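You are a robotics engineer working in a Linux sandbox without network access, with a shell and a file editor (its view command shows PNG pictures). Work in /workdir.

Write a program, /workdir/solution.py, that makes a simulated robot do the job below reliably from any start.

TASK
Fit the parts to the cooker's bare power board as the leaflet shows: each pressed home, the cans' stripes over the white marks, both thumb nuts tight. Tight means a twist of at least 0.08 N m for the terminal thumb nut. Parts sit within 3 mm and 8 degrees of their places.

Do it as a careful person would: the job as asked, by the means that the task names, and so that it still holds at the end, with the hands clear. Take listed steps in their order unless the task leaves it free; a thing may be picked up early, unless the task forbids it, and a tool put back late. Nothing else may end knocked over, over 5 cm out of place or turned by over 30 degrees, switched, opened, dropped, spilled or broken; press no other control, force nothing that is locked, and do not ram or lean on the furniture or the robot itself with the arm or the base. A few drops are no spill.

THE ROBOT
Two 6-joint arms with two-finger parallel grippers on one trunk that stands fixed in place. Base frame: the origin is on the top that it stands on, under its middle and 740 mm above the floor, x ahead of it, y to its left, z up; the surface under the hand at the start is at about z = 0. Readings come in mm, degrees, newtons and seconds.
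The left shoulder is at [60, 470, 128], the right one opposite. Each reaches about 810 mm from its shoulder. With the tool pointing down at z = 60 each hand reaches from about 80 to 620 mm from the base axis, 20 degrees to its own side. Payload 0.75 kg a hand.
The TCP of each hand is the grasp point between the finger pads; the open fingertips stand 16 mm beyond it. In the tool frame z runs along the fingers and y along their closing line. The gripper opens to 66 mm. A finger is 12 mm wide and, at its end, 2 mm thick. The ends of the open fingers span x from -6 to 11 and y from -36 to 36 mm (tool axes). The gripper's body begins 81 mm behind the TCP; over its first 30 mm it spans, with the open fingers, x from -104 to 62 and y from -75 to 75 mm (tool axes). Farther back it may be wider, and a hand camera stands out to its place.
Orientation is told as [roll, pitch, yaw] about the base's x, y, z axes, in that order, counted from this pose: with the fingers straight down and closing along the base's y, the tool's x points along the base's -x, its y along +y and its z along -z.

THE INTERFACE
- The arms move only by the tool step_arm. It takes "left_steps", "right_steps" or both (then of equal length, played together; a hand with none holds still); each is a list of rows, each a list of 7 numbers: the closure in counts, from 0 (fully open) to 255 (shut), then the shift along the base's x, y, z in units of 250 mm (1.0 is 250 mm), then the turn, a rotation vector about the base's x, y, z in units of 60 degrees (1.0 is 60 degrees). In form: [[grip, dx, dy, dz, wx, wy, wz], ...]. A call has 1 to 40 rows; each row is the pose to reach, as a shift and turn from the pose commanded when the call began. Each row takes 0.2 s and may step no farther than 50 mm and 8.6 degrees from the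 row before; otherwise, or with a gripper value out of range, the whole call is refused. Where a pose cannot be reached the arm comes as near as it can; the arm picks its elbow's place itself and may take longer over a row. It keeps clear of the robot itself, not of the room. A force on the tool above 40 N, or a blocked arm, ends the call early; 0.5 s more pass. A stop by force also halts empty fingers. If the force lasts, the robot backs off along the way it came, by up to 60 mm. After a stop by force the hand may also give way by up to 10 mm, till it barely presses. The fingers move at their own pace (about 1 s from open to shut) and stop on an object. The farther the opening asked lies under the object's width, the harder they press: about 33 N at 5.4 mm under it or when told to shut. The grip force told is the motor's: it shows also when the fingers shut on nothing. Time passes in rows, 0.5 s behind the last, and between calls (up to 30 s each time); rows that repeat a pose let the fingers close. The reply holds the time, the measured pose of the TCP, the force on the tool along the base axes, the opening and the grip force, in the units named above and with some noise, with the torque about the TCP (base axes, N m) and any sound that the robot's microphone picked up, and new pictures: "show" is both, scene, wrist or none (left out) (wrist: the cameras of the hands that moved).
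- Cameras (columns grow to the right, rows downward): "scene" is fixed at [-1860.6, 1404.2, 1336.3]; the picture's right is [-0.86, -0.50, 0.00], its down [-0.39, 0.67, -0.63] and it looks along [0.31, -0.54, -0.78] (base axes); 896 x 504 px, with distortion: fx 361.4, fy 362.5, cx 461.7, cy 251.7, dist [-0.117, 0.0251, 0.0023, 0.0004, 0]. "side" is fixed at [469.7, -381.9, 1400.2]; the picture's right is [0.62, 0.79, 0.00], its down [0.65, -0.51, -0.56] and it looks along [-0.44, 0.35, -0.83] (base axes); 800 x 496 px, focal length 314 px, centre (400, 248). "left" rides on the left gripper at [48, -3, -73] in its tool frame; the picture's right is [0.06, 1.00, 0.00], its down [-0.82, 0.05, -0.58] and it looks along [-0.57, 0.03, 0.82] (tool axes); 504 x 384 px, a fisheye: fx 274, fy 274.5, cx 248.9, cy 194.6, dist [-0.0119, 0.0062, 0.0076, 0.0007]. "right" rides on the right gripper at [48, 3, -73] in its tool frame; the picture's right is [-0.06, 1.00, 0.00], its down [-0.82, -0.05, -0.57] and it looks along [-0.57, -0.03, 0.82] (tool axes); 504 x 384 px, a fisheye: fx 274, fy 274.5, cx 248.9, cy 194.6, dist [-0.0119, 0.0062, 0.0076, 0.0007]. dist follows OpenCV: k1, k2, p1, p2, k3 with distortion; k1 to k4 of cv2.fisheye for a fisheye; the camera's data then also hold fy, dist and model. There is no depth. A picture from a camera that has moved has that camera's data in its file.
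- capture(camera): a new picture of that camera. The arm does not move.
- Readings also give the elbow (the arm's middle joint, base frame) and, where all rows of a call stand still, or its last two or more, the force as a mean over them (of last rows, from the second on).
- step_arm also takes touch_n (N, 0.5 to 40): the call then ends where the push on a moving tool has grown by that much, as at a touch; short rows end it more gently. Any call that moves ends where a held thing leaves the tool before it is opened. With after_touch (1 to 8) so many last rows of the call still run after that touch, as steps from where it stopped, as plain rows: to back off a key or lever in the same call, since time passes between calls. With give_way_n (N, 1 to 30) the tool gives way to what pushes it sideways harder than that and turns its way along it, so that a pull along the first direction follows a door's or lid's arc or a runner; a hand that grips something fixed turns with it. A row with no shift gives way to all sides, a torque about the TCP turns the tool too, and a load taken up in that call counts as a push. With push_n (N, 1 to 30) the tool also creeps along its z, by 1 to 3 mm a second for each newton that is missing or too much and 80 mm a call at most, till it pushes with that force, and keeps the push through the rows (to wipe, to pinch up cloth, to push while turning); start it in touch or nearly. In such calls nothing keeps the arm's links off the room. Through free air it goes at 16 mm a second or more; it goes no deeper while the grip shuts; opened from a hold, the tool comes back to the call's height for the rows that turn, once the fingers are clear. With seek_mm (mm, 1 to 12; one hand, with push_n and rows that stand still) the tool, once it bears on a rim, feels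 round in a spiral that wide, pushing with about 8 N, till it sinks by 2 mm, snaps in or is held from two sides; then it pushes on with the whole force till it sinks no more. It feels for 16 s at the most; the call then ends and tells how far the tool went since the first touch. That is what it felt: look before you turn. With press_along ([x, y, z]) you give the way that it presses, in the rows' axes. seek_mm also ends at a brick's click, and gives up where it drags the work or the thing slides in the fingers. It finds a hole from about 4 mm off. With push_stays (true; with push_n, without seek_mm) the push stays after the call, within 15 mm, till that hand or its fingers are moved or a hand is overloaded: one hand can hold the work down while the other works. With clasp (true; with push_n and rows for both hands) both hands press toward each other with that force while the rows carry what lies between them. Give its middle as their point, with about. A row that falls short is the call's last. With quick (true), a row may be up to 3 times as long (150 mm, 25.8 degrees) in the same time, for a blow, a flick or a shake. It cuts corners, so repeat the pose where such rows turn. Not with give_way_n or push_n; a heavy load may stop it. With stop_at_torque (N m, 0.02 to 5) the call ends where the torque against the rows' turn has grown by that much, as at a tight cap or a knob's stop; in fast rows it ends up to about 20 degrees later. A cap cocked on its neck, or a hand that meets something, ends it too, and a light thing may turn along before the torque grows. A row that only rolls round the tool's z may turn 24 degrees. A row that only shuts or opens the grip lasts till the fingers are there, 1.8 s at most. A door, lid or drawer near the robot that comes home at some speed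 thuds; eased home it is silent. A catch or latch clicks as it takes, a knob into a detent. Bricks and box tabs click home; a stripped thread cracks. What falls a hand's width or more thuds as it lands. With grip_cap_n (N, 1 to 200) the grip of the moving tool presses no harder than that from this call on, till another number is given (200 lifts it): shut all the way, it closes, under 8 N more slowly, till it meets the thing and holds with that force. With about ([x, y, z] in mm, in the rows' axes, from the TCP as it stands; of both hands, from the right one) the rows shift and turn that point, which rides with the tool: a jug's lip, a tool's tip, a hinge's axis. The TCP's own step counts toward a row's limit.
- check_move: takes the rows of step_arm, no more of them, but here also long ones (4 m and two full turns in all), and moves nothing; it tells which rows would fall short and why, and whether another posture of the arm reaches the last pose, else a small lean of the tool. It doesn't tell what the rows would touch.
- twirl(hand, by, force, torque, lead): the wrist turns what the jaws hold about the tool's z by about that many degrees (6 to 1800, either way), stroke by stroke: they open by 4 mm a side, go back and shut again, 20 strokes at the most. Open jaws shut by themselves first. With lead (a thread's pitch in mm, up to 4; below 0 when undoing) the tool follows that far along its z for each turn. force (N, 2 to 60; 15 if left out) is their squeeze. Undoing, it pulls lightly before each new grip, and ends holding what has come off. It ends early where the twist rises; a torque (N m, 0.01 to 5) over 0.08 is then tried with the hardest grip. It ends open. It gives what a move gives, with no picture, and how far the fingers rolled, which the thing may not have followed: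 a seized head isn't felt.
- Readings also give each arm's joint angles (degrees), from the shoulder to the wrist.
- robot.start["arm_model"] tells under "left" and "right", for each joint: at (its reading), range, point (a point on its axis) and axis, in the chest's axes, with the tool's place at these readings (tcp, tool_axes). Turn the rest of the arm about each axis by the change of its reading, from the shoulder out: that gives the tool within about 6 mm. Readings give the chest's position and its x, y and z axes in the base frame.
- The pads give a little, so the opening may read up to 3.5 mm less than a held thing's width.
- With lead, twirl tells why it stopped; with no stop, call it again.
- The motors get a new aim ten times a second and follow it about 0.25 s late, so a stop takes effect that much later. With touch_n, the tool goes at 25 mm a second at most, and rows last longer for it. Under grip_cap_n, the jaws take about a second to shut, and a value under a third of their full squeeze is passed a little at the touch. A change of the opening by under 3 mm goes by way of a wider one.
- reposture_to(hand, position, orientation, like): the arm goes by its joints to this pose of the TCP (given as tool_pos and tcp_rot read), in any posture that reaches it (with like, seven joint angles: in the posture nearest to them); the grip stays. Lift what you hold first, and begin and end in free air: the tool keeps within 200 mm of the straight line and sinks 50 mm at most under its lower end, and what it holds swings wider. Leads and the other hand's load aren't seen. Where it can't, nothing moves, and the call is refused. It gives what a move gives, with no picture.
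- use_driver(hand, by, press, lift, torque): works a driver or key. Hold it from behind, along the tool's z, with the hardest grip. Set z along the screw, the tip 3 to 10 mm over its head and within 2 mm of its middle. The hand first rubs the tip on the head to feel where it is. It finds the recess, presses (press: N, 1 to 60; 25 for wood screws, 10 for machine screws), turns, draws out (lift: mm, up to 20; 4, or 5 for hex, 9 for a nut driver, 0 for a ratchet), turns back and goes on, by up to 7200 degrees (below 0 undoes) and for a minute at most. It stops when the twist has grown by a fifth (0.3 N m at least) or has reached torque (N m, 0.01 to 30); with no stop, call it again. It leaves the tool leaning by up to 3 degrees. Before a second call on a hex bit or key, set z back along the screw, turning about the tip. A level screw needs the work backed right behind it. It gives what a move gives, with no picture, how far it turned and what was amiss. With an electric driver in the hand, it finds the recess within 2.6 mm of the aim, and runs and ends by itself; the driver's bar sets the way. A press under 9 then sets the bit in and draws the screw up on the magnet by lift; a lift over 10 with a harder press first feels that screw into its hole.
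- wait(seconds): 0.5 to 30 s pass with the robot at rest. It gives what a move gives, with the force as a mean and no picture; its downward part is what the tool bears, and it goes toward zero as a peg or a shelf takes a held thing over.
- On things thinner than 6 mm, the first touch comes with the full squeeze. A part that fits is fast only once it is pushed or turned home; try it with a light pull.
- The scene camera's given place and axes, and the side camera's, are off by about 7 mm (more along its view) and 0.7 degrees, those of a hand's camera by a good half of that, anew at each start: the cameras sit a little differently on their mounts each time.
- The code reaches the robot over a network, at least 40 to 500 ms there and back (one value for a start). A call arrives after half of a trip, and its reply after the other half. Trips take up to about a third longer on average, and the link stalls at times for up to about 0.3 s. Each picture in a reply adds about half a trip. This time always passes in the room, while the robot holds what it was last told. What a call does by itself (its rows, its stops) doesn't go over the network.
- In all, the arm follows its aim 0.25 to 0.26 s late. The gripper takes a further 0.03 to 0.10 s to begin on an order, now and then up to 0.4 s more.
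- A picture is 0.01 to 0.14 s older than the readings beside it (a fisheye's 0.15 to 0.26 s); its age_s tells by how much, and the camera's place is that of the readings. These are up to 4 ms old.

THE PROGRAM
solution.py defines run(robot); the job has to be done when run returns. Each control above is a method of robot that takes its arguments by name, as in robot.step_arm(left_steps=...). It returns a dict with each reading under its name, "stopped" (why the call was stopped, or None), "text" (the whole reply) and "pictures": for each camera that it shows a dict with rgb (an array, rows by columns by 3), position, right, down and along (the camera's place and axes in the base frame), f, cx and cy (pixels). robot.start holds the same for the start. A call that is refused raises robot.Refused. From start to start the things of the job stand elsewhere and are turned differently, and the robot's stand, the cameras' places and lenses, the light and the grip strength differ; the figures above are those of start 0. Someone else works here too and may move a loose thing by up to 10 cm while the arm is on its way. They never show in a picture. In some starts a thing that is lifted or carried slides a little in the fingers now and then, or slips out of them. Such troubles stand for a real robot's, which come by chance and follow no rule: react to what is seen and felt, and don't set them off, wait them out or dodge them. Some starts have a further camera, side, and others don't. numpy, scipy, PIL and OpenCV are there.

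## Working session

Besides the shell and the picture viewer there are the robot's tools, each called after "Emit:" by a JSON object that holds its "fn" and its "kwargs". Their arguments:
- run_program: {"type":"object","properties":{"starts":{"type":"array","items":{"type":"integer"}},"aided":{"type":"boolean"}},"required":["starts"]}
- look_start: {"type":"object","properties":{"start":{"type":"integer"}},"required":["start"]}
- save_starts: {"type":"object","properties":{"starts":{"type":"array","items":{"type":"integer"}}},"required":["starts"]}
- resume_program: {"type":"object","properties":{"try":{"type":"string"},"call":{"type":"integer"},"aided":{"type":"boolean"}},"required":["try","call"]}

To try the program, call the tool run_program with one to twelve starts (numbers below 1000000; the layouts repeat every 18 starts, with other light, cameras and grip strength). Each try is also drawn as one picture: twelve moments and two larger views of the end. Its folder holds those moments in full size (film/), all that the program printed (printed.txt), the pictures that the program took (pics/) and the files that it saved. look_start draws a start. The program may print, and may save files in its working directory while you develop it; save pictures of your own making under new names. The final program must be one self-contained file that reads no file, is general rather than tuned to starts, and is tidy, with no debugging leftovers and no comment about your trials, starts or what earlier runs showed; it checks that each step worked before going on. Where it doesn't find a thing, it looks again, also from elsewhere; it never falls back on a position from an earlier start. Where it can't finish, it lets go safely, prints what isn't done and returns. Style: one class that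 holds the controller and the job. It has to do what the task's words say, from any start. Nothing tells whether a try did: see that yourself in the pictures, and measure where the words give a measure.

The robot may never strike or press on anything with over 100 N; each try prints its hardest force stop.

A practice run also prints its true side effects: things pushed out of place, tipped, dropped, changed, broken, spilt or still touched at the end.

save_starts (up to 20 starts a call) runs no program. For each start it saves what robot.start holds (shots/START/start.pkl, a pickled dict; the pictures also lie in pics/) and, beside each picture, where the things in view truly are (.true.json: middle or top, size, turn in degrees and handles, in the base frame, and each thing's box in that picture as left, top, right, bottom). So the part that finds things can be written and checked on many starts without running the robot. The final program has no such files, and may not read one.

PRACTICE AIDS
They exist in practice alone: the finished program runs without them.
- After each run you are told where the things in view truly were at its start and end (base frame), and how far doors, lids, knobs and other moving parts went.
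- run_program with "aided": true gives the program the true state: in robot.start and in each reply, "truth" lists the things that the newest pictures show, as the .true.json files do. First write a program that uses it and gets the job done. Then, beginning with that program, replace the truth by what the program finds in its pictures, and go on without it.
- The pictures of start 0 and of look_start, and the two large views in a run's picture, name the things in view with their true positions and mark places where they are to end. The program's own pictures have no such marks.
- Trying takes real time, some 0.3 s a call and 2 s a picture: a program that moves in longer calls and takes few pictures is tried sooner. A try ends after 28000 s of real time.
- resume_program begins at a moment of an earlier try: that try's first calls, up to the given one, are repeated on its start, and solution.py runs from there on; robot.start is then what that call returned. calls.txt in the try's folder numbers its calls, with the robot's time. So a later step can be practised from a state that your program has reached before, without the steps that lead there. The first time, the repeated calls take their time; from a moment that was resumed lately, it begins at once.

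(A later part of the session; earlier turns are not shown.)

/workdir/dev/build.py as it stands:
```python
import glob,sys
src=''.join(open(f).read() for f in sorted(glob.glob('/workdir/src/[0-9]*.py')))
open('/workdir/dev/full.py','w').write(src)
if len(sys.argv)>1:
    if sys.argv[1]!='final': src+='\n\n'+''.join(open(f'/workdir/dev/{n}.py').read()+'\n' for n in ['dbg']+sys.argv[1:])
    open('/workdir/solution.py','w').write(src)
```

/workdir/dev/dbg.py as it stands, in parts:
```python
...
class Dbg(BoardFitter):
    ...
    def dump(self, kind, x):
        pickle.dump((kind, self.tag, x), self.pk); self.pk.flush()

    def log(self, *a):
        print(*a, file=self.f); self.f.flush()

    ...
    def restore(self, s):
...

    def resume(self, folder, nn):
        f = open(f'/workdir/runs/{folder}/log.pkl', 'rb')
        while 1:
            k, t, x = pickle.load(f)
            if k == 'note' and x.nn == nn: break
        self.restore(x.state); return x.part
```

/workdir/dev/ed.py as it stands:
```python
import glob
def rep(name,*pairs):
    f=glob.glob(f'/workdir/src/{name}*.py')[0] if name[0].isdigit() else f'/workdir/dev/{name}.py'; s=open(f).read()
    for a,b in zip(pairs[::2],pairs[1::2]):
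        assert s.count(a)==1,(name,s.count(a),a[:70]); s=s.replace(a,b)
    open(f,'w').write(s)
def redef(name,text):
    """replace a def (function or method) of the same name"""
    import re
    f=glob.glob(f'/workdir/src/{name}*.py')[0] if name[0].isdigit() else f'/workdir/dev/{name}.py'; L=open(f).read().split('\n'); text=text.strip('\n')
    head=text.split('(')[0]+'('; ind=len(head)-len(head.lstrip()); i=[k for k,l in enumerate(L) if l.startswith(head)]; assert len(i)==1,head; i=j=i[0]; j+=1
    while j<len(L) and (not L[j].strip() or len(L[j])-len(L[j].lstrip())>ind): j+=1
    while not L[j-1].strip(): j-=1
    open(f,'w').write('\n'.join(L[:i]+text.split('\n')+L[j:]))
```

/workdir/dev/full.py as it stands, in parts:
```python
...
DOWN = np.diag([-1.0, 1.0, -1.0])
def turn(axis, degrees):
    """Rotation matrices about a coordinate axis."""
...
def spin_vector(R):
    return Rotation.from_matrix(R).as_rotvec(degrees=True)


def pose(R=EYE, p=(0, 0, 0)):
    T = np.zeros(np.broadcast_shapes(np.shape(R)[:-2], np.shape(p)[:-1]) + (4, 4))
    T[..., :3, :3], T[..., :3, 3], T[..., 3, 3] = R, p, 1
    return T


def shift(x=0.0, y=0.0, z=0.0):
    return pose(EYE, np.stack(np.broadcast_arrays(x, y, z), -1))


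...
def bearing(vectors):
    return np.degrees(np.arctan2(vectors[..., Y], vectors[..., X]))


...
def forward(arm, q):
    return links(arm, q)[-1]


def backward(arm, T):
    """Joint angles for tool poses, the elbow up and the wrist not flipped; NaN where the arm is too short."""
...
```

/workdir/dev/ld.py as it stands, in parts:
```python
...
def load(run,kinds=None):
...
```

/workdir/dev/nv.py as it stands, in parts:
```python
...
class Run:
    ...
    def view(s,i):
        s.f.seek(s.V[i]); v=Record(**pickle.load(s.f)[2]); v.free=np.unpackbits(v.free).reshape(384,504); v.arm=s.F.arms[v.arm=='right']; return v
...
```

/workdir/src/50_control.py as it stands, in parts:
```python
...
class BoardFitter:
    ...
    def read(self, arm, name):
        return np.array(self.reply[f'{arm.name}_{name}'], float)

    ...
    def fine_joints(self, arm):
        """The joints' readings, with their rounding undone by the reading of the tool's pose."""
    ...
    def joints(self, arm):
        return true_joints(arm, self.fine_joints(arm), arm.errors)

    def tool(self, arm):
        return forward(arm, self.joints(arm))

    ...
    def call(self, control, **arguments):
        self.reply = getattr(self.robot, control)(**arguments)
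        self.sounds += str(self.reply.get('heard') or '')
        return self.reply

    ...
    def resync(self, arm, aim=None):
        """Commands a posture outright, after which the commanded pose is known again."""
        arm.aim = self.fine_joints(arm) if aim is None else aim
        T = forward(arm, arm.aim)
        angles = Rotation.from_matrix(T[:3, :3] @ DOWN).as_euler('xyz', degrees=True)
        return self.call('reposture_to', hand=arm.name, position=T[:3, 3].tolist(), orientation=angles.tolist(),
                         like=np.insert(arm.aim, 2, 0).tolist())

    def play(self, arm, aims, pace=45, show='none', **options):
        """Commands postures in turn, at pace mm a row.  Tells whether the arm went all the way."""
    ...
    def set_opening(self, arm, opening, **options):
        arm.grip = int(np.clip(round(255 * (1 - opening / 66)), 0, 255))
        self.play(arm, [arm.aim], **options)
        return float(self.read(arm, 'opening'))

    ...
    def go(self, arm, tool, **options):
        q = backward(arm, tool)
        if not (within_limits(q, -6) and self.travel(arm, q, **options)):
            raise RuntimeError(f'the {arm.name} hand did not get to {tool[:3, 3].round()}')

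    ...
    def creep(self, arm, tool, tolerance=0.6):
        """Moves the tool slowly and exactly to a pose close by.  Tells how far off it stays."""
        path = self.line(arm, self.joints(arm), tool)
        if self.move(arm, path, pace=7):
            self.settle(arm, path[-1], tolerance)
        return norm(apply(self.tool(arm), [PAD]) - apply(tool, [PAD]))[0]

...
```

```bash
cd /workdir/dev; grep -nE '^ *44[2-9]' ../runs/016_start33/calls.txt | cut -c1-110; cat > e6.py <<'E'
def run(robot):
    F = Dbg(robot); i = F.resume('016_start33', 154); part = F.parts[i]; arm = F.arms[1]
    top = part.pose[:3, 3].copy(); top[Z] = 61.5 + 16
    q = backward(arm, pose(turn(Z, bearing(top - arm.shoulder)) @ DOWN, top)); s = arm.sense[5]; q[5] = -150 * s; tool = forward(arm, q)
    F.set_opening(arm, 24); F.go(arm, shift(z=25) @ tool); F.creep(arm, tool, 0.4)
    def tq(n=3):
        out = []
        for _ in range(n): F.play(arm, [arm.aim] * 3); out.append(F.read(arm, 'ft_torque')[Z])
        return np.round(out, 2).tolist()
    base = arm.aim.copy()
    for k, cap in enumerate([15] * 9 + [22, 22, 200, 200]):
        op = F.set_opening(arm, 0, grip_cap_n=cap); a = base.copy(); a[5] = 150 * s
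        start = forward(arm, arm.aim); P = forward(arm, np.linspace(arm.aim, a, 39)[1:]); T = []; st = None
        for j in range(3):
            start = forward(arm, arm.aim); Q = np.linspace(arm.aim, arm.aim + [0, 0, 0, 0, 0, 100 * s], 14)[1:]; P = forward(arm, Q)
            rows = np.c_[np.full(13, arm.grip), np.zeros((13, 3)), spin_vector(P[:, :3, :3] @ start[:3, :3].T) / 60]
            o = F.call('step_arm', right_steps=rows.tolist(), stop_at_torque=0.1); arm.aim = Q[-1]; T.append(F.read(arm, 'ft_torque')[Z])
            if o['stopped']: st = o['stopped']; break
        t = tq(); q5 = F.joints(arm)[5]; off = F.tool(arm)[:3, 3] - top
        if st: b = base.copy(); b[5] = F.fine_joints(arm)[5]; F.resync(arm, b)
        F.set_opening(arm, 24); F.play(arm, [base], show='wrist'); v = F.view(arm)
        F.log('S', k, cap, op, np.round(T, 2).tolist(), t, 'q5 %.0f' % q5, off, st, [(t['centre'], t['yaw']) for t in v.truth if 'nut' in t['name'] and t['centre'][2] > 45 or 'holder' in t['name']], F.sounds)
E
python3 build.py e6
```

```text
442:442 1331.5 s step_arm
443:443 1334.7 s step_arm
444:444 1338.8 s step_arm
445:445 1341.3 s step_arm
446:446 1344.1 s step_arm
447:447 1345.7 s step_arm
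448:448 1347.4 s step_arm
449:449 1419.3 s twirl
```

Emit:
{"fn": "resume_program", "kwargs": {"try": "016_start33", "call": 443, "aided": true}}

```text
start 33: the program crashed; ended at 1335 s after 0 calls; force stops 4, the hardest at 50 N; side effects: none; picture: runs/017_start33/film.png
truly, at the start (base frame, mm): power transistor middle [178.0, -250.0, 29.0], turned -90.0 degrees; bridge rectifier middle [288.0, -190.0, 29.0], turned -90.0 degrees; finned heat sink middle [105.0, 152.0, 20.0], turned 176.0 degrees; black box capacitor middle [422.0, 23.0, 9.0], turned -75.0 degrees; blue box capacitor middle [426.0, 68.0, 7.0], turned -177.0 degrees; ring choke middle [175.0, -337.0, 7.0], turned -42.0 degrees; yellow box capacitor middle [289.0, -359.0, 7.0], turned 164.0 degrees; disc varistor middle [233.0, 225.0, 27.0], turned -90.0 degrees; brown can capacitor middle [72.0, -255.0, 8.0], turned 124.0 degrees; small transformer middle [84.0, 236.0, 12.0], turned 57.0 degrees; blue can capacitor middle [428.0, 103.0, 6.0], turned -77.0 degrees; blue can capacitor middle [371.0, -296.0, 18.0], turned -42.0 degrees; round buzzer middle [342.0, 277.0, 21.0], turned 8.0 degrees; spring clip middle [144.0, -35.0, 26.0], turned -90.0 degrees; spring clip middle [144.0, -85.0, 26.0], turned -90.0 degrees; terminal thumb nut middle [241.0, 193.0, 27.0], turned -67.0 degrees
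truly, at the end (base frame, mm): power transistor middle [178.0, -250.0, 29.0], turned -90.0 degrees; bridge rectifier middle [292.0, -62.0, 50.0], turned -90.0 degrees; finned heat sink middle [310.0, -45.0, 51.0], turned -90.0 degrees; black box capacitor middle [422.0, 23.0, 9.0], turned -75.0 degrees; blue box capacitor middle [426.0, 68.0, 7.0], turned -177.0 degrees; yellow box capacitor middle [289.0, -359.0, 7.0], turned 164.0 degrees; disc varistor middle [233.0, 225.0, 27.0], turned -90.0 degrees; small transformer middle [84.0, 236.0, 12.0], turned 57.0 degrees; blue can capacitor middle [428.0, 103.0, 6.0], turned -77.0 degrees; blue can capacitor middle [371.0, -296.0, 18.0], turned -42.0 degrees; round buzzer middle [342.0, 277.0, 21.0], turned 8.0 degrees; spring clip middle [294.0, -23.0, 60.0], turned 90.0 degrees; spring clip middle [294.0, -63.0, 60.0], turned -89.0 degrees; terminal thumb nut middle [241.0, 193.0, 27.0], turned -67.0 degrees; terminal thumb nut middle [271.0, -102.0, 66.0], turned 146.0 degrees; ceramic fuse middle [143.0, 35.0, 25.0], turned -90.0 degrees
Traceback (most recent call last):
  File "solution.py", line 1878, in run
    F = Dbg(robot); i = F.resume('016_start33', 154); part = F.parts[i]; arm = F.arms[1]
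  File "solution.py", line 1800, in __init__
    super().__init__(robot)
    ~~~~~~~~~~~~~~~~^^^^^^^
  File "solution.py", line 987, in __init__
    self.arms = [self.new_arm('left', 1), self.new_arm('right', -1)]
                 ~~~~~~~~~~~~^^^^^^^^^^^
  File "solution.py", line 995, in new_arm
    picture = self.reply['pictures'][name]
              ~~~~~~~~~~~~~~~~~~~~~~^^^^^^
KeyError: 'left'
```

```bash
cd /workdir/runs; d=$(ls -dt 0* | head -1); echo $d; grep -v '^  ' $d/log.txt | cut -c1-260
```

```text
017_start33
```

```bash
cd /workdir/dev; python3 - <<'E'
from ed import *
s=open('dbg.py').read(); s=s[:s.index('    def resume(')]+'''
def resume(robot, folder, nn, cls=None):
    f = open(f'/workdir/runs/{folder}/log.pkl', 'rb'); F = (cls or Dbg)(Record(start=pickle.load(f)[2])); F.robot = robot
    while 1:
        k, t, x = pickle.load(f)
        if k == 'prep': F.__dict__.update(x); F.dump('prep', x)
        if k == 'note' and x.nn == nn: break
    F.restore(x.state); F.reply = robot.start; F.n = x.n; return F, x.part
'''
open('dbg.py','w').write(s)
rep('e6',"F = Dbg(robot); i = F.resume('016_start33', 154)","F, i = resume(robot, '016_start33', 154)")
E
python3 build.py e6
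```

```text
(no output)
```

Emit:
{"fn": "resume_program", "kwargs": {"try": "016_start33", "call": 443, "aided": true}}

```text
start 33: the program ran to its end; ended at 1654 s after 128 calls; force stops 0; side effects: none; picture: runs/018_start33/film.png
truly, at the start (base frame, mm): power transistor middle [178.0, -250.0, 29.0], turned -90.0 degrees; bridge rectifier middle [288.0, -190.0, 29.0], turned -90.0 degrees; finned heat sink middle [105.0, 152.0, 20.0], turned 176.0 degrees; black box capacitor middle [422.0, 23.0, 9.0], turned -75.0 degrees; blue box capacitor middle [426.0, 68.0, 7.0], turned -177.0 degrees; ring choke middle [175.0, -337.0, 7.0], turned -42.0 degrees; yellow box capacitor middle [289.0, -359.0, 7.0], turned 164.0 degrees; disc varistor middle [233.0, 225.0, 27.0], turned -90.0 degrees; brown can capacitor middle [72.0, -255.0, 8.0], turned 124.0 degrees; small transformer middle [84.0, 236.0, 12.0], turned 57.0 degrees; blue can capacitor middle [428.0, 103.0, 6.0], turned -77.0 degrees; blue can capacitor middle [371.0, -296.0, 18.0], turned -42.0 degrees; round buzzer middle [342.0, 277.0, 21.0], turned 8.0 degrees; spring clip middle [144.0, -35.0, 26.0], turned -90.0 degrees; spring clip middle [144.0, -85.0, 26.0], turned -90.0 degrees; terminal thumb nut middle [241.0, 193.0, 27.0], turned -67.0 degrees
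truly, at the end (base frame, mm): bridge rectifier middle [285.0, -66.0, 50.0], turned -93.0 degrees; finned heat sink middle [303.0, -50.0, 51.0], turned -93.0 degrees; black box capacitor middle [422.0, 23.0, 9.0], turned -75.0 degrees; blue box capacitor middle [426.0, 68.0, 7.0], turned -177.0 degrees; yellow box capacitor middle [289.0, -359.0, 7.0], turned 164.0 degrees; brown can capacitor middle [72.0, -255.0, 8.0], turned 124.0 degrees; small transformer middle [84.0, 236.0, 12.0], turned 57.0 degrees; blue can capacitor middle [428.0, 103.0, 6.0], turned -77.0 degrees; blue can capacitor middle [371.0, -296.0, 18.0], turned -42.0 degrees; round buzzer middle [342.0, 277.0, 21.0], turned 8.0 degrees; spring clip middle [288.0, -27.0, 60.0], turned 87.0 degrees; spring clip middle [286.0, -67.0, 60.0], turned -92.0 degrees; terminal thumb nut middle [262.0, -105.0, 62.0], turned 86.0 degrees; ceramic fuse middle [143.0, 35.0, 25.0], turned -90.0 degrees; circuit board holder middle [258.0, -18.0, 38.0], turned -93.0 degrees; circuit job board middle [258.0, -15.0, 16.0], turned -90.0 degrees
```

```bash
cd /workdir/runs; d=$(ls -dt 0* | head -1); echo $d; grep -v '^  ' $d/log.txt | cut -c1-260
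```

```text
018_start33
S 0 15 14.3 [0.07, 0.11, 0.0] [-0.03, 0.0, 0.01] q5 150 [-0.5  0.4  0.4] None [([271.0, -102.0, 66.0], -155.0), ([263.0, -15.0, 38.0], -90.0)] 
S 1 15 15.0 [0.08, 0.07, 0.08] [0.07, 0.03, 0.04] q5 150 [-0.3  0.9  0.8] None [([271.0, -102.0, 65.0], -95.0), ([263.0, -15.0, 38.0], -90.0)] 
S 2 15 15.0 [0.03, 0.07, 0.07] [0.06, 0.07, 0.09] q5 150 [-0.3  0.1  1.5] None [([271.0, -102.0, 65.0], -23.0), ([263.0, -15.0, 38.0], -90.0)] 
S 3 15 15.0 [0.07, -0.01, 0.08] [0.07, 0.06, 0.02] q5 150 [-0.3  0.5  1.3] None [([271.0, -102.0, 64.0], 36.0), ([263.0, -15.0, 38.0], -90.0)] 
S 4 15 15.0 [0.11, 0.02, 0.03] [0.01, -0.02, 0.0] q5 150 [-0.3  0.2  1.6] None [([271.0, -102.0, 63.0], 111.0), ([263.0, -15.0, 38.0], -90.0)] 
S 5 15 15.0 [0.03, 0.02, -0.02] [-0.02, -0.01, 0.0] q5 150 [-0.4  0.5  1.8] None [([271.0, -102.0, 63.0], 170.0), ([263.0, -15.0, 38.0], -90.0)] 
S 6 15 15.3 [0.05, 0.07, 0.05] [0.05, -0.01, -0.03] q5 150 [-0.2  0.7  2. ] None [([271.0, -102.0, 62.0], -115.0), ([263.0, -15.0, 38.0], -90.0)] 
! #522 r _run_module_as_main/_run_code/<module> stopped in row 12 (right hand): the held thing left the tool; the commanded pose is now the measured one
S 7 15 15.0 [0.06, 0.17, 0.0] [0.03, 0.03, 0.01] q5 121 [-7.5  7.6  3. ] stopped in row 12 (right hand): the held thing left the tool; the commanded pose is now the measured one [([271.0, -102.0, 62.0], 89.0), ([263.0, -15.0, 38.0], -90.0)] 
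! #531 r _run_module_as_main/_run_code/<module> stopped in row 4 (right hand): the torque grew by the amount asked; the commanded pose is now the measured one
S 8 15 14.6 [-0.07] [-0.03, 0.03, -0.01] q5 -137 [0.8 0.3 2.8] stopped in row 4 (right hand): the torque grew by the amount asked; the commanded pose is now the measured one [([271.0, -102.0, 62.0], 89.0), ([263.0, -15.0, 38.0], -90.0)] 
! #539 r _run_module_as_main/_run_code/<module> stopped in row 8 (right hand): the held thing left the tool; the commanded pose is now the measured one
S 9 22 14.3 [-0.03] [-0.05, -0.06, -0.02] q5 -94 [ 9.  -3.7  3.5] stopped in row 8 (right hand): the held thing left the tool; the commanded pose is now the measured one [([271.0, -102.0, 62.0], 89.0), ([263.0, -15.0, 38.0], -90.0)] 
! #547 r _run_module_as_main/_run_code/<module> stopped in row 8 (right hand): the held thing left the tool; the commanded pose is now the measured one
S 10 22 13.9 [0.0] [0.02, -0.02, -0.01] q5 -106 [ 9.3 -2.1  3.6] stopped in row 8 (right hand): the held thing left the tool; the commanded pose is now the measured one [([271.0, -102.0, 62.0], 89.0), ([263.0, -15.0, 38.0], -90.0)] 
! #555 r _run_module_as_main/_run_code/<module> stopped in row 5 (right hand): the held thing left the tool; the commanded pose is now the measured one
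S 11 200 13.9 [-0.05] [-0.07, -0.04, -0.09] q5 -122 [ 6.3 -0.   3.9] stopped in row 5 (right hand): the held thing left the tool; the commanded pose is now the measured one [([267.0, -103.0, 62.0], 88.0), ([261.0, -16.0, 38.0], -91.0)] 
S 12 200 0.0 [-0.01, 0.02, -0.01] [0.01, 0.06, 0.01] q5 150 [ 2.8 -0.7  3.6] None [([262.0, -105.0, 62.0], 86.0), ([258.0, -18.0, 38.0], -93.0)] 
```

```bash
cd /workdir/dev; grep -E '^n(59|6[0-9]|7[0-9]) ' ../runs/016_start33/log.txt | grep -E 'inspect|pregr' | cut -c1-150 | head -7; grep -v '^  ' ../runs/016_start28/log.txt | sed -n '/==== nut/,$p' | grep -E '====|inspect|TROUB|take|^!|hover|force=25|nut ' | cut -c1-140 | sed 's/ tilt / t/; s/score=/sc/; s/share=/sh/' | head -44
```

```text
n59 #238 inspect at[102.9 129.0 8.6] up[-0.7 0.6 -0.4] TRUE[71.9 -379.0 19.1] tilt 0 score=20.69 share=0.27 lead=1.30
n60 #258 inspect at[182.1 -348.2 5.5] up[1.0 -0.2 -0.0] TRUE[-6.5 95.7 23.4] tilt 0 score=54.99 share=0.46 lead=0.88
n61 #261 inspect at[181.7 -347.8 6.5] up[-1.0 0.1 -0.0] TRUE[-6.1 95.3 22.4] tilt 0 score=63.40 share=0.49 lead=4.68
n64 #263 pregrasp d[0.0 0.2 1.0] r[1.3 -0.1 0.0] share=0.38 opening=19.00 room=[3.6 3.6 3.5 3.4]
n66 #276 inspect at[181.4 -347.3 8.8] up[0.8 -0.5 -0.4] TRUE[-4.7 94.3 19.0] tilt 0 score=49.53 share=0.43 lead=0.23
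n67 #279 inspect at[182.5 -346.6 7.8] up[-0.9 -0.3 -0.1] TRUE[-1.8 98.8 20.8] tilt 0 score=46.20 share=0.43 lead=1.32
n70 #282 pregrasp d[0.1 -0.3 1.0] r[-1.2 -0.3 -0.1] TRUE[-2.9 98.4 20.9] tilt 0 share=0.39 opening=19.00 room=[4.0 4.0 4.0 4.0]
n146 #431 ==== nut  t=1033 real=1553
n147 #434 inspect at[201.9 195.7 29.9] up[-0.1 0.7 -0.7] TRUE[8.1 -2.7 -2.9] t0 sc51.24 sh0.55 lead=0.15
n151 #441 take  off=[0.3 -0.3 -0.5] opening=14.80 width=16.00
n157 #465 take  off=[-0.7 0.6 0.2] opening=15.00 width=16.00
n164 #479 hover d[-0.0 -0.1 11.1] r[-0.0 -0.1 0.0] 
n165 #480 nut  off=[-0.4 0.1 6.8]
n166 #486 inspect at[258.1 -94.9 50.6] up[-0.1 -0.3 -1.0] TRUE[49.9 -51.1 -32.6] t180 sc10.62 sh0.57 lead=0.09
n170 #494 take  off=[-0.0 -0.8 -0.6] opening=20.10 width=16.00
n171 #496 TROUBLE  why=the fingers missed the nut
n172 #499 inspect at[257.4 -93.5 51.0] up[-0.2 0.2 -1.0] TRUE[50.6 -52.5 -33.0] t180 sc11.63 sh0.54 lead=1.48
n176 #512 take  off=[-0.6 0.3 -0.4] opening=18.10 width=16.00
n177 #514 TROUBLE  why=the fingers missed the nut
n178 #518 inspect at[257.6 -93.5 50.6] up[-0.2 0.2 -0.9] TRUE[50.4 -52.5 -32.6] t180 sc12.30 sh0.56 lead=1.56
n182 #531 take  off=[-0.8 -0.4 -0.8] opening=18.10 width=16.00
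n183 #533 TROUBLE  why=the fingers missed the nut
n184 #533 ==== nut  t=1303 real=1918
n185 #553 inspect at[302.3 -142.8 16.9] up[-0.1 0.0 -1.0] TRUE[5.7 -3.2 1.1] t180 sc93.34 sh0.65 lead=0.13
n189 #560 take  off=[-0.0 -0.3 -1.2] opening=14.80 width=16.00
n193 #575 take  off=[0.5 0.3 -0.2] opening=14.80 width=16.00
n200 #588 hover d[0.2 -0.4 9.9] r[-0.0 -0.1 -0.2] 
n201 #589 nut  off=[-0.8 -0.5 7.5]
n202 #596 inspect at[204.6 -96.8 46.3] up[-0.6 -0.7 0.2] TRUE[25.4 -53.2 -25.3] t139 sc8.64 sh0.54 lead=0.07
n206 #598 TROUBLE  why=the nut is no longer where it was
n207 #601 inspect at[203.6 -97.2 48.2] up[-0.9 -0.5 0.2] TRUE[26.4 -52.8 -27.2] t139 sc5.95 sh0.52 lead=0.29
n211 #603 TROUBLE  why=the nut is no longer where it was
n212 #606 inspect at[204.6 -95.9 49.9] up[0.9 0.3 -0.2] TRUE[25.4 -54.1 -28.9] t139 sc5.77 sh0.49 lead=0.05
n216 #609 TROUBLE  why=the nut is no longer where it was
n217 #609 ==== varistor  t=1520 real=2219
n218 #613 inspect at[206.4 230.8 29.8] up[-0.0 0.0 1.0] TRUE[9.6 -2.8 0.7] t0 sc49.01 sh0.74 lead=7.85
n222 #620 take  off=[-0.5 0.2 -0.2] opening=14.50 width=16.00
n229 #631 hover d[-0.5 -0.0 10.0] r[-0.1 -0.0 0.0] 
n234 #636 push  force=25 off=[0.3 -1.9 5.3] sounds= F=[2.0 -7.5 26.2]
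n236 #642 inspect at[186.7 13.6 44.0] up[-0.0 -1.0 -0.0] TRUE[7.8 -2.6 0.9] t90 sc105.34 sh0.74 lead=26.09
n240 #656 TROUBLE  why=the fingers missed the varistor
n241 #659 inspect at[186.7 13.4 44.4] up[-0.0 -1.0 -0.0] TRUE[7.8 -2.5 0.4] t90 sc110.04 sh0.69 lead=56.24
n245 #673 take  off=[-2.2 -0.5 -3.1] opening=14.40 width=16.00
n248 #682 inspect at[440.1 -382.6 2.3] up[-0.0 -1.0 0.0] TRUE[1.2 -5.3 0.7] t90 sc124.70 sh0.76 lead=46.58
n251 #682 TROUBLE  why=no grasp reaches the varistor
n252 #682 ==== fuse  t=1691 real=2451
n253 #686 inspect at[134.1 38.5 24.6] up[0.0 0.0 1.0] TRUE[-2.1 -2.5 0.4] t15 sc-34.00 sh0.32 lead=inf
n257 #704 TROUBLE  why=the fingers missed the fuse
n258 #707 inspect at[133.5 38.4 23.8] up[-0.0 0.0 1.0] TRUE[-0.5 -2.4 1.2] t35 sc-34.66 sh0.32 lead=inf
n262 #720 take  off=[0.0 1.1 -0.6] opening=5.00 width=6.20
n269 #732 hover d[0.0 -0.1 9.3] r[-0.0 -0.1 -0.0] 
```

```bash
cd /workdir; wc -l src/*.py; cat src/00_head.py src/10_geometry.py src/20_kit.py
```

```text
   16 src/00_head.py
  177 src/10_geometry.py
  156 src/20_kit.py
  109 src/25_hand.py
  109 src/30_board.py
  292 src/35_parts.py
  102 src/40_grasps.py
  359 src/50_control.py
   97 src/55_search.py
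   83 src/58_plan.py
  215 src/60_handling.py
   68 src/70_job.py
 1783 total
"""Fits the parts to the cooker's power board, in the order of the leaflet.

Lengths are in mm and angles in degrees; a pose is a 4 x 4 matrix.  The board's
frame has x along the board's long side, y towards the heat sink and z = 0 on
the bench.  A part's frame has its origin under the middle of its body and is
parallel to the board's frame once the part is fitted.
"""
from itertools import compress, product
from types import SimpleNamespace as Record

import cv2
import numpy as np
from scipy import ndimage
from scipy.spatial import ConvexHull
from scipy.spatial.transform import Rotation

# ------------------------------------------------------------------ geometry

X, Y, Z = range(3)
EYE = np.eye(3)
DOWN = np.diag([-1.0, 1.0, -1.0])


def turn(axis, degrees):
    """Rotation matrices about a coordinate axis."""
    angle = np.radians(degrees)
    i, j = (axis + 1) % 3, (axis + 2) % 3
    R = np.zeros(np.shape(angle) + (3, 3))
    R[..., axis, axis] = 1
    R[..., i, i] = R[..., j, j] = np.cos(angle)
    R[..., j, i] = np.sin(angle)
    R[..., i, j] = -R[..., j, i]
    return R


def spin(vector):
    """Rotation matrices of rotation vectors."""
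    return Rotation.from_rotvec(vector, degrees=True).as_matrix()


def spin_vector(R):
    return Rotation.from_matrix(R).as_rotvec(degrees=True)


def pose(R=EYE, p=(0, 0, 0)):
    T = np.zeros(np.broadcast_shapes(np.shape(R)[:-2], np.shape(p)[:-1]) + (4, 4))
    T[..., :3, :3], T[..., :3, 3], T[..., 3, 3] = R, p, 1
    return T


def shift(x=0.0, y=0.0, z=0.0):
    return pose(EYE, np.stack(np.broadcast_arrays(x, y, z), -1))


def inverse(T):
    R = T[..., :3, :3].swapaxes(-1, -2)
    return pose(R, -(R @ T[..., :3, 3:])[..., 0])


def apply(T, points):
    """Points (n x 3) as seen from the frame that the poses T are given in."""
    return np.asarray(points) @ T[..., :3, :3].swapaxes(-1, -2) + T[..., None, :3, 3]


def norm(vectors):
    return np.sqrt(np.einsum('...i,...i', vectors, vectors))


def unit(vectors):
    return vectors / (norm(vectors)[..., None] + 1e-12)


def bearing(vectors):
    return np.degrees(np.arctan2(vectors[..., Y], vectors[..., X]))


def wrap(degrees):
    return (degrees + 180) % 360 - 180


# ---------------------------------------------------------------- kinematics

UPPER_ARM, FOREARM, HAND = np.array([59.55, 0, 300]), 300.0, 199.7
WRIST_TO_TOOL = turn(Y, 90)
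JOINT_MIN = np.array([-170, -99, 33, -170, 14, -169])
JOINT_MAX = np.array([170, 65, 172, 170, 121, 169])


def links(arm, q):
    """Poses of the six links, each at its joint, and of the tool."""
    q = np.moveaxis(q * arm.sense, -1, 0)
    waist = turn(Z, q[0])
    upper = waist @ turn(Y, q[1])
    fore = upper @ turn(Y, q[2] - 90)
    rolled = fore @ turn(X, q[3])
    bent = rolled @ turn(Y, q[4])
    hand = bent @ turn(X, q[5])
    elbow = arm.shoulder + upper @ UPPER_ARM
    wrist = elbow + fore[..., X] * FOREARM
    return [pose(waist, arm.shoulder), pose(upper, arm.shoulder), pose(fore, elbow),
            pose(rolled, wrist), pose(bent, wrist), pose(hand, wrist),
            pose(hand @ WRIST_TO_TOOL, wrist + hand[..., X] * HAND)]


def forward(arm, q):
    return links(arm, q)[-1]


def backward(arm, T):
    """Joint angles for tool poses, the elbow up and the wrist not flipped; NaN where the arm is too short."""
    wrist = T[..., :3, 3] - T[..., :3, Z] * HAND - arm.shoulder
    upper, span = norm(UPPER_ARM), norm(wrist)
    span = np.where((span > 100) & (span < upper + FOREARM - 2), span, np.nan)
    rise = np.degrees(np.arcsin(wrist[..., Z] / span))
    lift = np.degrees(np.arccos((upper ** 2 + span ** 2 - FOREARM ** 2) / (2 * upper * span)))
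    dip = np.degrees(np.arccos((FOREARM ** 2 + span ** 2 - upper ** 2) / (2 * FOREARM * span))) - rise
    q0 = bearing(wrist)
    q1 = 90 - rise - lift - np.degrees(np.arctan2(UPPER_ARM[X], UPPER_ARM[Z]))
    M = (turn(Z, q0) @ turn(Y, dip)).swapaxes(-1, -2) @ T[..., :3, :3] @ WRIST_TO_TOOL.T
    q3 = np.degrees(np.arctan2(M[..., 1, 0], -M[..., 2, 0]))
    q4 = np.degrees(np.arccos(np.clip(M[..., 0, 0], -1, 1)))
    q5 = np.degrees(np.arctan2(M[..., 0, 1], M[..., 0, 2]))
    return np.stack([q0, q1, dip + 90 - q1, q3, q4, q5], -1) * arm.sense


def within_limits(q, margin=0):
    """Whether the joints are in their ranges, and the elbow does not stick out over the bench's end."""
    overhang = -np.sin(np.radians(q[..., 0])) * np.sin(np.radians(q[..., 1])) * UPPER_ARM[Z]
    return ((q > JOINT_MIN + margin) & (q < JOINT_MAX - margin)).all(-1) & (overhang < 115 - margin)


def jacobian(arm, q, point):
    """Motion of a point of the hand (mm; rows 0 to 2) and its turn for a degree of each joint."""
    frames = links(arm, q)[:6]
    axes = np.array([T[:3, axis] for T, axis in zip(frames, (Z, Y, Y, X, Y, X))]) * arm.sense[:, None]
    levers = point - np.array([T[:3, 3] for T in frames])
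    return np.vstack([np.radians(np.cross(axes, levers)).T, axes.T])


def weight_torques(arm, q):
    """Rough torques (N m) of the arm's own weight about its joints."""
    frames = links(arm, q)
    masses = ((1, 0.79, UPPER_ARM * 0.7), (2, 0.74, (186, 0, 0)), (4, 0.12, (47, 0, 0)), (5, 0.85, (105, 0, 18)))
    torques = np.zeros(np.shape(q))
    for link, mass, centre in masses:
        centre = apply(frames[link], [centre])[..., 0, :]
        for joint, axis in enumerate((Z, Y, Y, X, Y, X)[:link + 1]):
            a, lever = frames[joint][..., :3, axis], centre - frames[joint][..., :3, 3]
            torques[..., joint] += 0.00981 * mass * (a[..., Y] * lever[..., X] - a[..., X] * lever[..., Y])
    return torques * arm.sense


# -------------------------------------------------------------------- lenses

def distortion(lens, angle):
    k, a = lens.dist, angle * angle
    return 1 + a * (k[0] + a * (k[1] + a * (k[2] + a * k[3])))


def to_pixels(lens, points):
    """Pixels of points that are given in a fisheye camera's frame."""
    radius = np.hypot(points[..., X], points[..., Y]) + 1e-9
    angle = np.arctan2(radius, points[..., Z])
    return points[..., :2] * (angle * distortion(lens, angle) / radius)[..., None] * lens.focal + lens.centre


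def to_rays(lens, pixels):
    plane = (np.asarray(pixels) - lens.centre) / lens.focal
    angle = radius = norm(plane) + 1e-9
    for _ in range(5):
        angle = radius / distortion(lens, angle)
    return np.concatenate([plane * (np.sin(angle) / radius)[..., None], np.cos(angle)[..., None]], -1)


def project(view, points):
    return to_pixels(view.lens, (points - view.pose[:3, 3]) @ view.pose[:3, :3])


def on_level(view, pixels, z):
    """Where the rays of pixels meet the level z."""
    rays = to_rays(view.lens, pixels) @ view.pose[:3, :3].T
    return view.pose[:3, 3] + rays * (z - view.pose[Z, 3]) / np.minimum(rays[..., Z:], -0.05)


def sample(image, pixels):
    """An image's values at pixels of any shape, interpolated; zero outside."""
    flat = pixels.reshape(-1, 2).astype(np.float32)
    count = len(flat)
    flat = np.concatenate([flat, np.zeros((512 - count % 512, 2), np.float32)]).reshape(-1, 512, 2)
    values = cv2.remap(image, flat, None, cv2.INTER_LINEAR)
    return values.reshape((-1,) + image.shape[2:])[:count].reshape(pixels.shape[:-1] + image.shape[2:])


# ------------------------------------------------------------------- the kit

PLANK_Z, FOAM_Z, BOARD_Z = 12.0, 21.0, 42.0
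PIN = 7.0
POSTS, POST_Z, STUD_Z = [(87, 8), (87, -44)], 56.0, 64.0
FUSE_CLIPS = [(-84.5, -52), (-59.5, -52)]
STANDS, FUSE_RESTS = [(20, -119), (70, -119)], [(-62.5, -120), (-37.5, -120)]

# Each paint's colour in full light, its darkest and brightest shade, and the most white that it mirrors.
PAINTS = {
    'black': ((60, 56, 51), 0.2, 1.4, 170), 'navy': ((58, 62, 118), 0.25, 1.2, 130),
    'blue': ((85, 145, 230), 0.2, 1.1, 170), 'brown': ((125, 72, 48), 0.3, 1.1, 130),
    'yellow': ((232, 190, 36), 0.3, 1.15, 130), 'brass': ((225, 165, 45), 0.2, 1.2, 110),
    'copper': ((150, 70, 28), 0.1, 1.2, 60), 'green': ((85, 170, 88), 0.25, 1.1, 70),
    'white': ((230, 222, 212), 0.35, 1.2, 0), 'metal': ((215, 203, 186), 0.12, 1.5, 60),
    'mat': ((102, 140, 112), 0.2, 1.35, 130), 'wood': ((220, 176, 124), 0.2, 1.25, 110),
    'foam': ((225, 170, 166), 0.25, 1.2, 90), 'board': ((224, 186, 100), 0.3, 1.2, 220),
    'slate': ((78, 86, 94), 0.3, 1.3, 90), 'fins': ((215, 203, 186), 0.12, 1.5, 60)}
PAINT = {name: index for index, name in enumerate(PAINTS)}


def box(size, z=0.0, y=0.0):
    return np.array(list(product((-0.5, 0.5), (-0.5, 0.5), (0, 1)))) * size + (0, y, z)


def drum(profile, axis=Z, z=0.0, angles=np.arange(0, 360, 12)):
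    """Corners of a turned shape; its profile lists diameters and their places along the axis."""
    rings = [(turn(Z, angles) @ (diameter / 2, 0, along)) for diameter, along in profile]
    return np.roll(np.vstack(rings), axis - Z, axis=1) + (0, 0, z)


def solid(paint, corners):
    hull = ConvexHull(corners)
    return Record(paint=PAINT[paint], hull=hull, planes=np.unique(hull.equations.round(5), axis=0))


def cast(solids, origins, ways):
    """For each ray: how far it goes to the first solid, and that solid's normal and paint there."""
    reach, normals, paints = np.full(len(origins), np.inf), np.zeros(origins.shape), np.zeros(len(origins), int)
    for s in solids:
        slope = ways @ s.planes[:, :3].T + 1e-9
        t = -(origins @ s.planes[:, :3].T + s.planes[:, 3]) / slope
        entering, leaving = np.where(slope < 0, t, -np.inf), np.where(slope > 0, t, np.inf).min(1)
        hit = (np.maximum(entering.max(1), 0) < leaving) & (entering.max(1) < reach)
        reach[hit], normals[hit], paints[hit] = entering[hit].max(1), s.planes[entering[hit].argmax(1), :3], s.paint
    return reach, normals, paints


def skin_of(solids, low, high, count):
    """Points all over some solids, with paints and with normals as long as the areas they stand for."""
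    cells = np.maximum(np.round((high - low) * count / np.cbrt(np.prod(high - low))), 3).astype(int)
    step, pieces = (high - low) / cells, []
    for axis, sign in product((X, Y, Z), (-1, 1)):
        lines = [low[i] + step[i] * (np.arange(cells[i]) + 0.5) if i != axis else [-99.0 * sign] for i in range(3)]
        origins, way = np.array(list(product(*lines))), EYE[axis] * sign
        reach, normals, paints = cast(solids, origins, way[None])
        hit = np.isfinite(reach)
        areas = abs(normals[hit, axis:axis + 1]) * np.prod(step) / step[axis]
        pieces.append((origins[hit] + reach[hit, None] * way, normals[hit] * areas, paints[hit]))
    points, normals, paints = map(np.concatenate, zip(*pieces))
    return Record(points=np.float32(points), normals=np.float32(normals), paints=paints)


def outline_of(solids, wires, spacing):
    """Short strokes along the edges of some solids and along thin wires."""
    edges = [(a, b, np.zeros((2, 3))) for a, b in np.reshape(wires, (-1, 2, 3))]
    for hull in (s.hull for s in solids if s.paint != PAINT['fins']):
        for face, corner in product(range(len(hull.simplices)), range(3)):
            normals = hull.equations[[face, hull.neighbors[face, corner]], :3]
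            if face < hull.neighbors[face, corner] and normals[0] @ normals[1] < 0.999:
                edges.append((*hull.points[np.delete(hull.simplices[face], corner)], normals))
    strokes = []
    for a, b, normals in edges:
        count = int(np.ceil(norm(b - a) / (spacing if norm(b - a) > PIN else 1.5)))
        strokes += [(a + (b - a) * (i + 0.5) / count, (b - a) / count, normals) for i in range(count)]
    points, ways, normals = map(np.array, zip(*strokes))
    return Record(points=points, ways=ways, normals=normals, wire=~normals.any((1, 2)),
                  sharp=(normals[:, 0] * normals[:, 1]).sum(1) < 0.6)


def kind_of(name, places, solids, grips, pins=(), either_way=True, ribs=(), seat=BOARD_Z, rests=(), entry=PIN):
    """A kind of part.  Its first solid has its most telling paint; rests are where its holders on the plank keep it."""
    paints, solids = [paint for paint, _ in solids], [solid(*each) for each in solids]
    corners = np.vstack([s.hull.points for s in solids])
    low, high = corners.min(0), corners.max(0)
    wires = [((x, y, -0.8), (x, y, 0.8 - PIN)) for x, y in pins] + list(ribs)
    skins = [skin_of(solids, low, high, count) for count in (6, 16)]
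    tips = [(x, y, z) for x, y in pins for z in (-PIN, -PIN / 2, -1.2)]
    points = np.vstack([skins[0].points[::3], *tips, *(s.hull.points[::1 + len(s.hull.points) // 30] for s in solids)])
    return Record(name=name, places=places, seat=seat, rests=rests, solids=solids, paints=paints, pins=list(pins),
                  grips=grips, round=grips[0].axis is None, either_way=either_way, size=high - low,
                  share=0.25 if rests else 0.42, entry=entry,
                  middle=(low + high) / 2, radius=norm(high - low) / 2, low=low - (0, 0, PIN * bool(pins)), high=high,
                  outline=outline_of(solids, wires, norm(high - low) / 16), skins=skins, points=points)


def grip(axis, width, x=(0,), y=(0,), z=(0,)):
    """Where the pads may meet on a part, closing along an axis of it or, with None, along any diameter."""
    return Record(axis=axis, width=width, pads=np.array(list(product(x, y, z)), float))


def row(*xs, y=0.0):
    return [(x, y) for x in xs]


def brick(paint, length, width, height):
    x, z = (5 - length / 2, 0, length / 2 - 5), (4.5, height / 2, height - 4.5)
    y = (4 - width / 2, 0, width / 2 - 4) if width > 10 else (0,)
    return ([(paint, box((length, width, height)))],
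            [grip(X, length, y=y, z=z), grip(Y, width, x=x, z=z), grip(Z, height, y=y, z=(height / 2,))])


def can(paint, diameter, height):
    stripe = drum([(diameter + 0.1, 0), (diameter + 0.1, height + 0.05)], angles=np.arange(144, 217, 12))
    return ([(paint, drum([(diameter, 0), (diameter, height)])), ('white', stripe),
             ('black', drum([(diameter - 1, -0.05), (diameter - 1, 2)])),
             ('metal', drum([(0.7 * diameter, height - 2), (0.7 * diameter, height + 0.05)]))],
            [grip(None, diameter, z=(3.5, height / 2, height - 3.5))])


RING = [(20 + 11 * np.cos(a), 5.6 * np.sin(a)) for a in np.linspace(-1.5, 1.5, 7)]
KINDS = {kind.name: kind for kind in (
    kind_of('rectifier', [(48, 29.2)], *brick('black', 30, 5, 22), row(-12, -4, 4, 12)),
    kind_of('transistor', [(8, 29.2)], *brick('black', 16, 5, 22), row(-5.4, 0, 5.4)),
    kind_of('heat sink', [(30, 47)],
            [('fins', box((75.9, 27, 23.8), y=1)), ('metal', box((76, 30, 3))), ('metal', box((76, 3, 24), y=-13.5)),
             ('metal', box((76, 1.2, 24), y=14.4))],
            [grip(Y, 30, x=(-24, -5.5, 10, 24), z=(5, 12, 20.5)), grip(Z, 24, x=(-16, -4, 8), y=(-9, 0, 9), z=(12,))],
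            row(-30, 22, y=5), either_way=False, ribs=[((-37, y, 23.9), (37, y, 23.9)) for y in (-4, 0.6, 5.2, 9.8)]),
    kind_of('clip', [(48, 30.85), (8, 30.85)], [('metal', box((13, 12, 14.5)))], [grip(Y, 12, z=(13,))],
            seat=53, entry=13, rests=[(x, y, 26.2) for x, y in STANDS]),
    kind_of('nut', POSTS, [('brass', drum([(16, 3), (16, 11)])), ('brass', drum([(10, 0), (10, 4)])),
                           ('copper', drum([(5.4, 4), (5.4, 11.05)]))], [grip(None, 16, z=(7,))], seat=POST_Z, entry=STUD_Z - POST_Z),
    kind_of('varistor', [(-28, -52)],
            [('blue', drum([(14.5, -2.6), (15.6, -1.5), (15.6, 1.5), (14.5, 2.6)], Y, 9.5)), ('blue', box((10, 4, 4)))],
            [grip(Y, 5, x=(-3.5, 0, 3.5), z=(6, 12)), grip(X, 16, z=(9.5,))], row(-3.75, 3.75)),
    kind_of('fuse', [(-72, -52)],
            [('white', drum([(6.2, -10), (6.2, 10)], X, 3.2))] + [('metal', drum([(6.4, x), (6.4, x + 6)], X, 3.2)) for x in (-16, 10)],
            [grip(Y, 6.2, z=(3.2, 4.5))], seat=48.8, rests=[(*np.mean(FUSE_RESTS, 0), 24.8)]),
    kind_of('transformer', [(6, -14)],
            [('green', box((10, 14, 10.3), 4.2)), ('black', box((18.4, 16, 2.5))), ('black', box((19, 7, 15), 2))],
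            [grip(X, 19, z=(4, 8.5, 13)), grip(Y, 14, z=(10.5,))], row(-6, 6, y=-5) + row(-6, 6, y=5)),
    kind_of('buzzer', [(43, -12)], [('black', drum([(14, 0), (14, 10)]))], [grip(None, 14, z=(2.5, 5, 7.5))], row(-3.8, 3.8)),
    kind_of('blue can', [(8, -50), (41, -50)], *can('navy', 12.5, 20), row(-2.5, 2.5), either_way=False),
    kind_of('brown can', [(-32, -20)], *can('brown', 16, 25), row(-3.75, 3.75), either_way=False),
    kind_of('yellow box', [(-78, -18)], *brick('yellow', 31, 13, 22), row(-13.5, 13.5)),
    kind_of('blue box', [(-45, 14)], *brick('blue', 36, 14, 25), row(-15, 15)),
    kind_of('black box', [(-45, 50)], *brick('black', 36, 17, 27), row(-15, 15)),
    kind_of('choke', [(-87, 32)], [('copper', drum(RING, X, 18.6, np.arange(0, 360, 15))), ('black', box((14, 26, 3)))],
            [grip(Y, 31, x=(-1.5, 1.5), z=(18.6,)), grip(X, 11.5, z=(28.5,)), grip(X, 11.5, y=(-10, 10), z=(18.6,))],
            [(0, -9), (0, 9)]),
)}
SEARCH_ORDER = ['blue box', 'yellow box', 'choke', 'heat sink', 'brown can', 'black box', 'transformer', 'blue can',
                'nut', 'varistor', 'rectifier', 'buzzer', 'transistor', 'fuse', 'clip']
```

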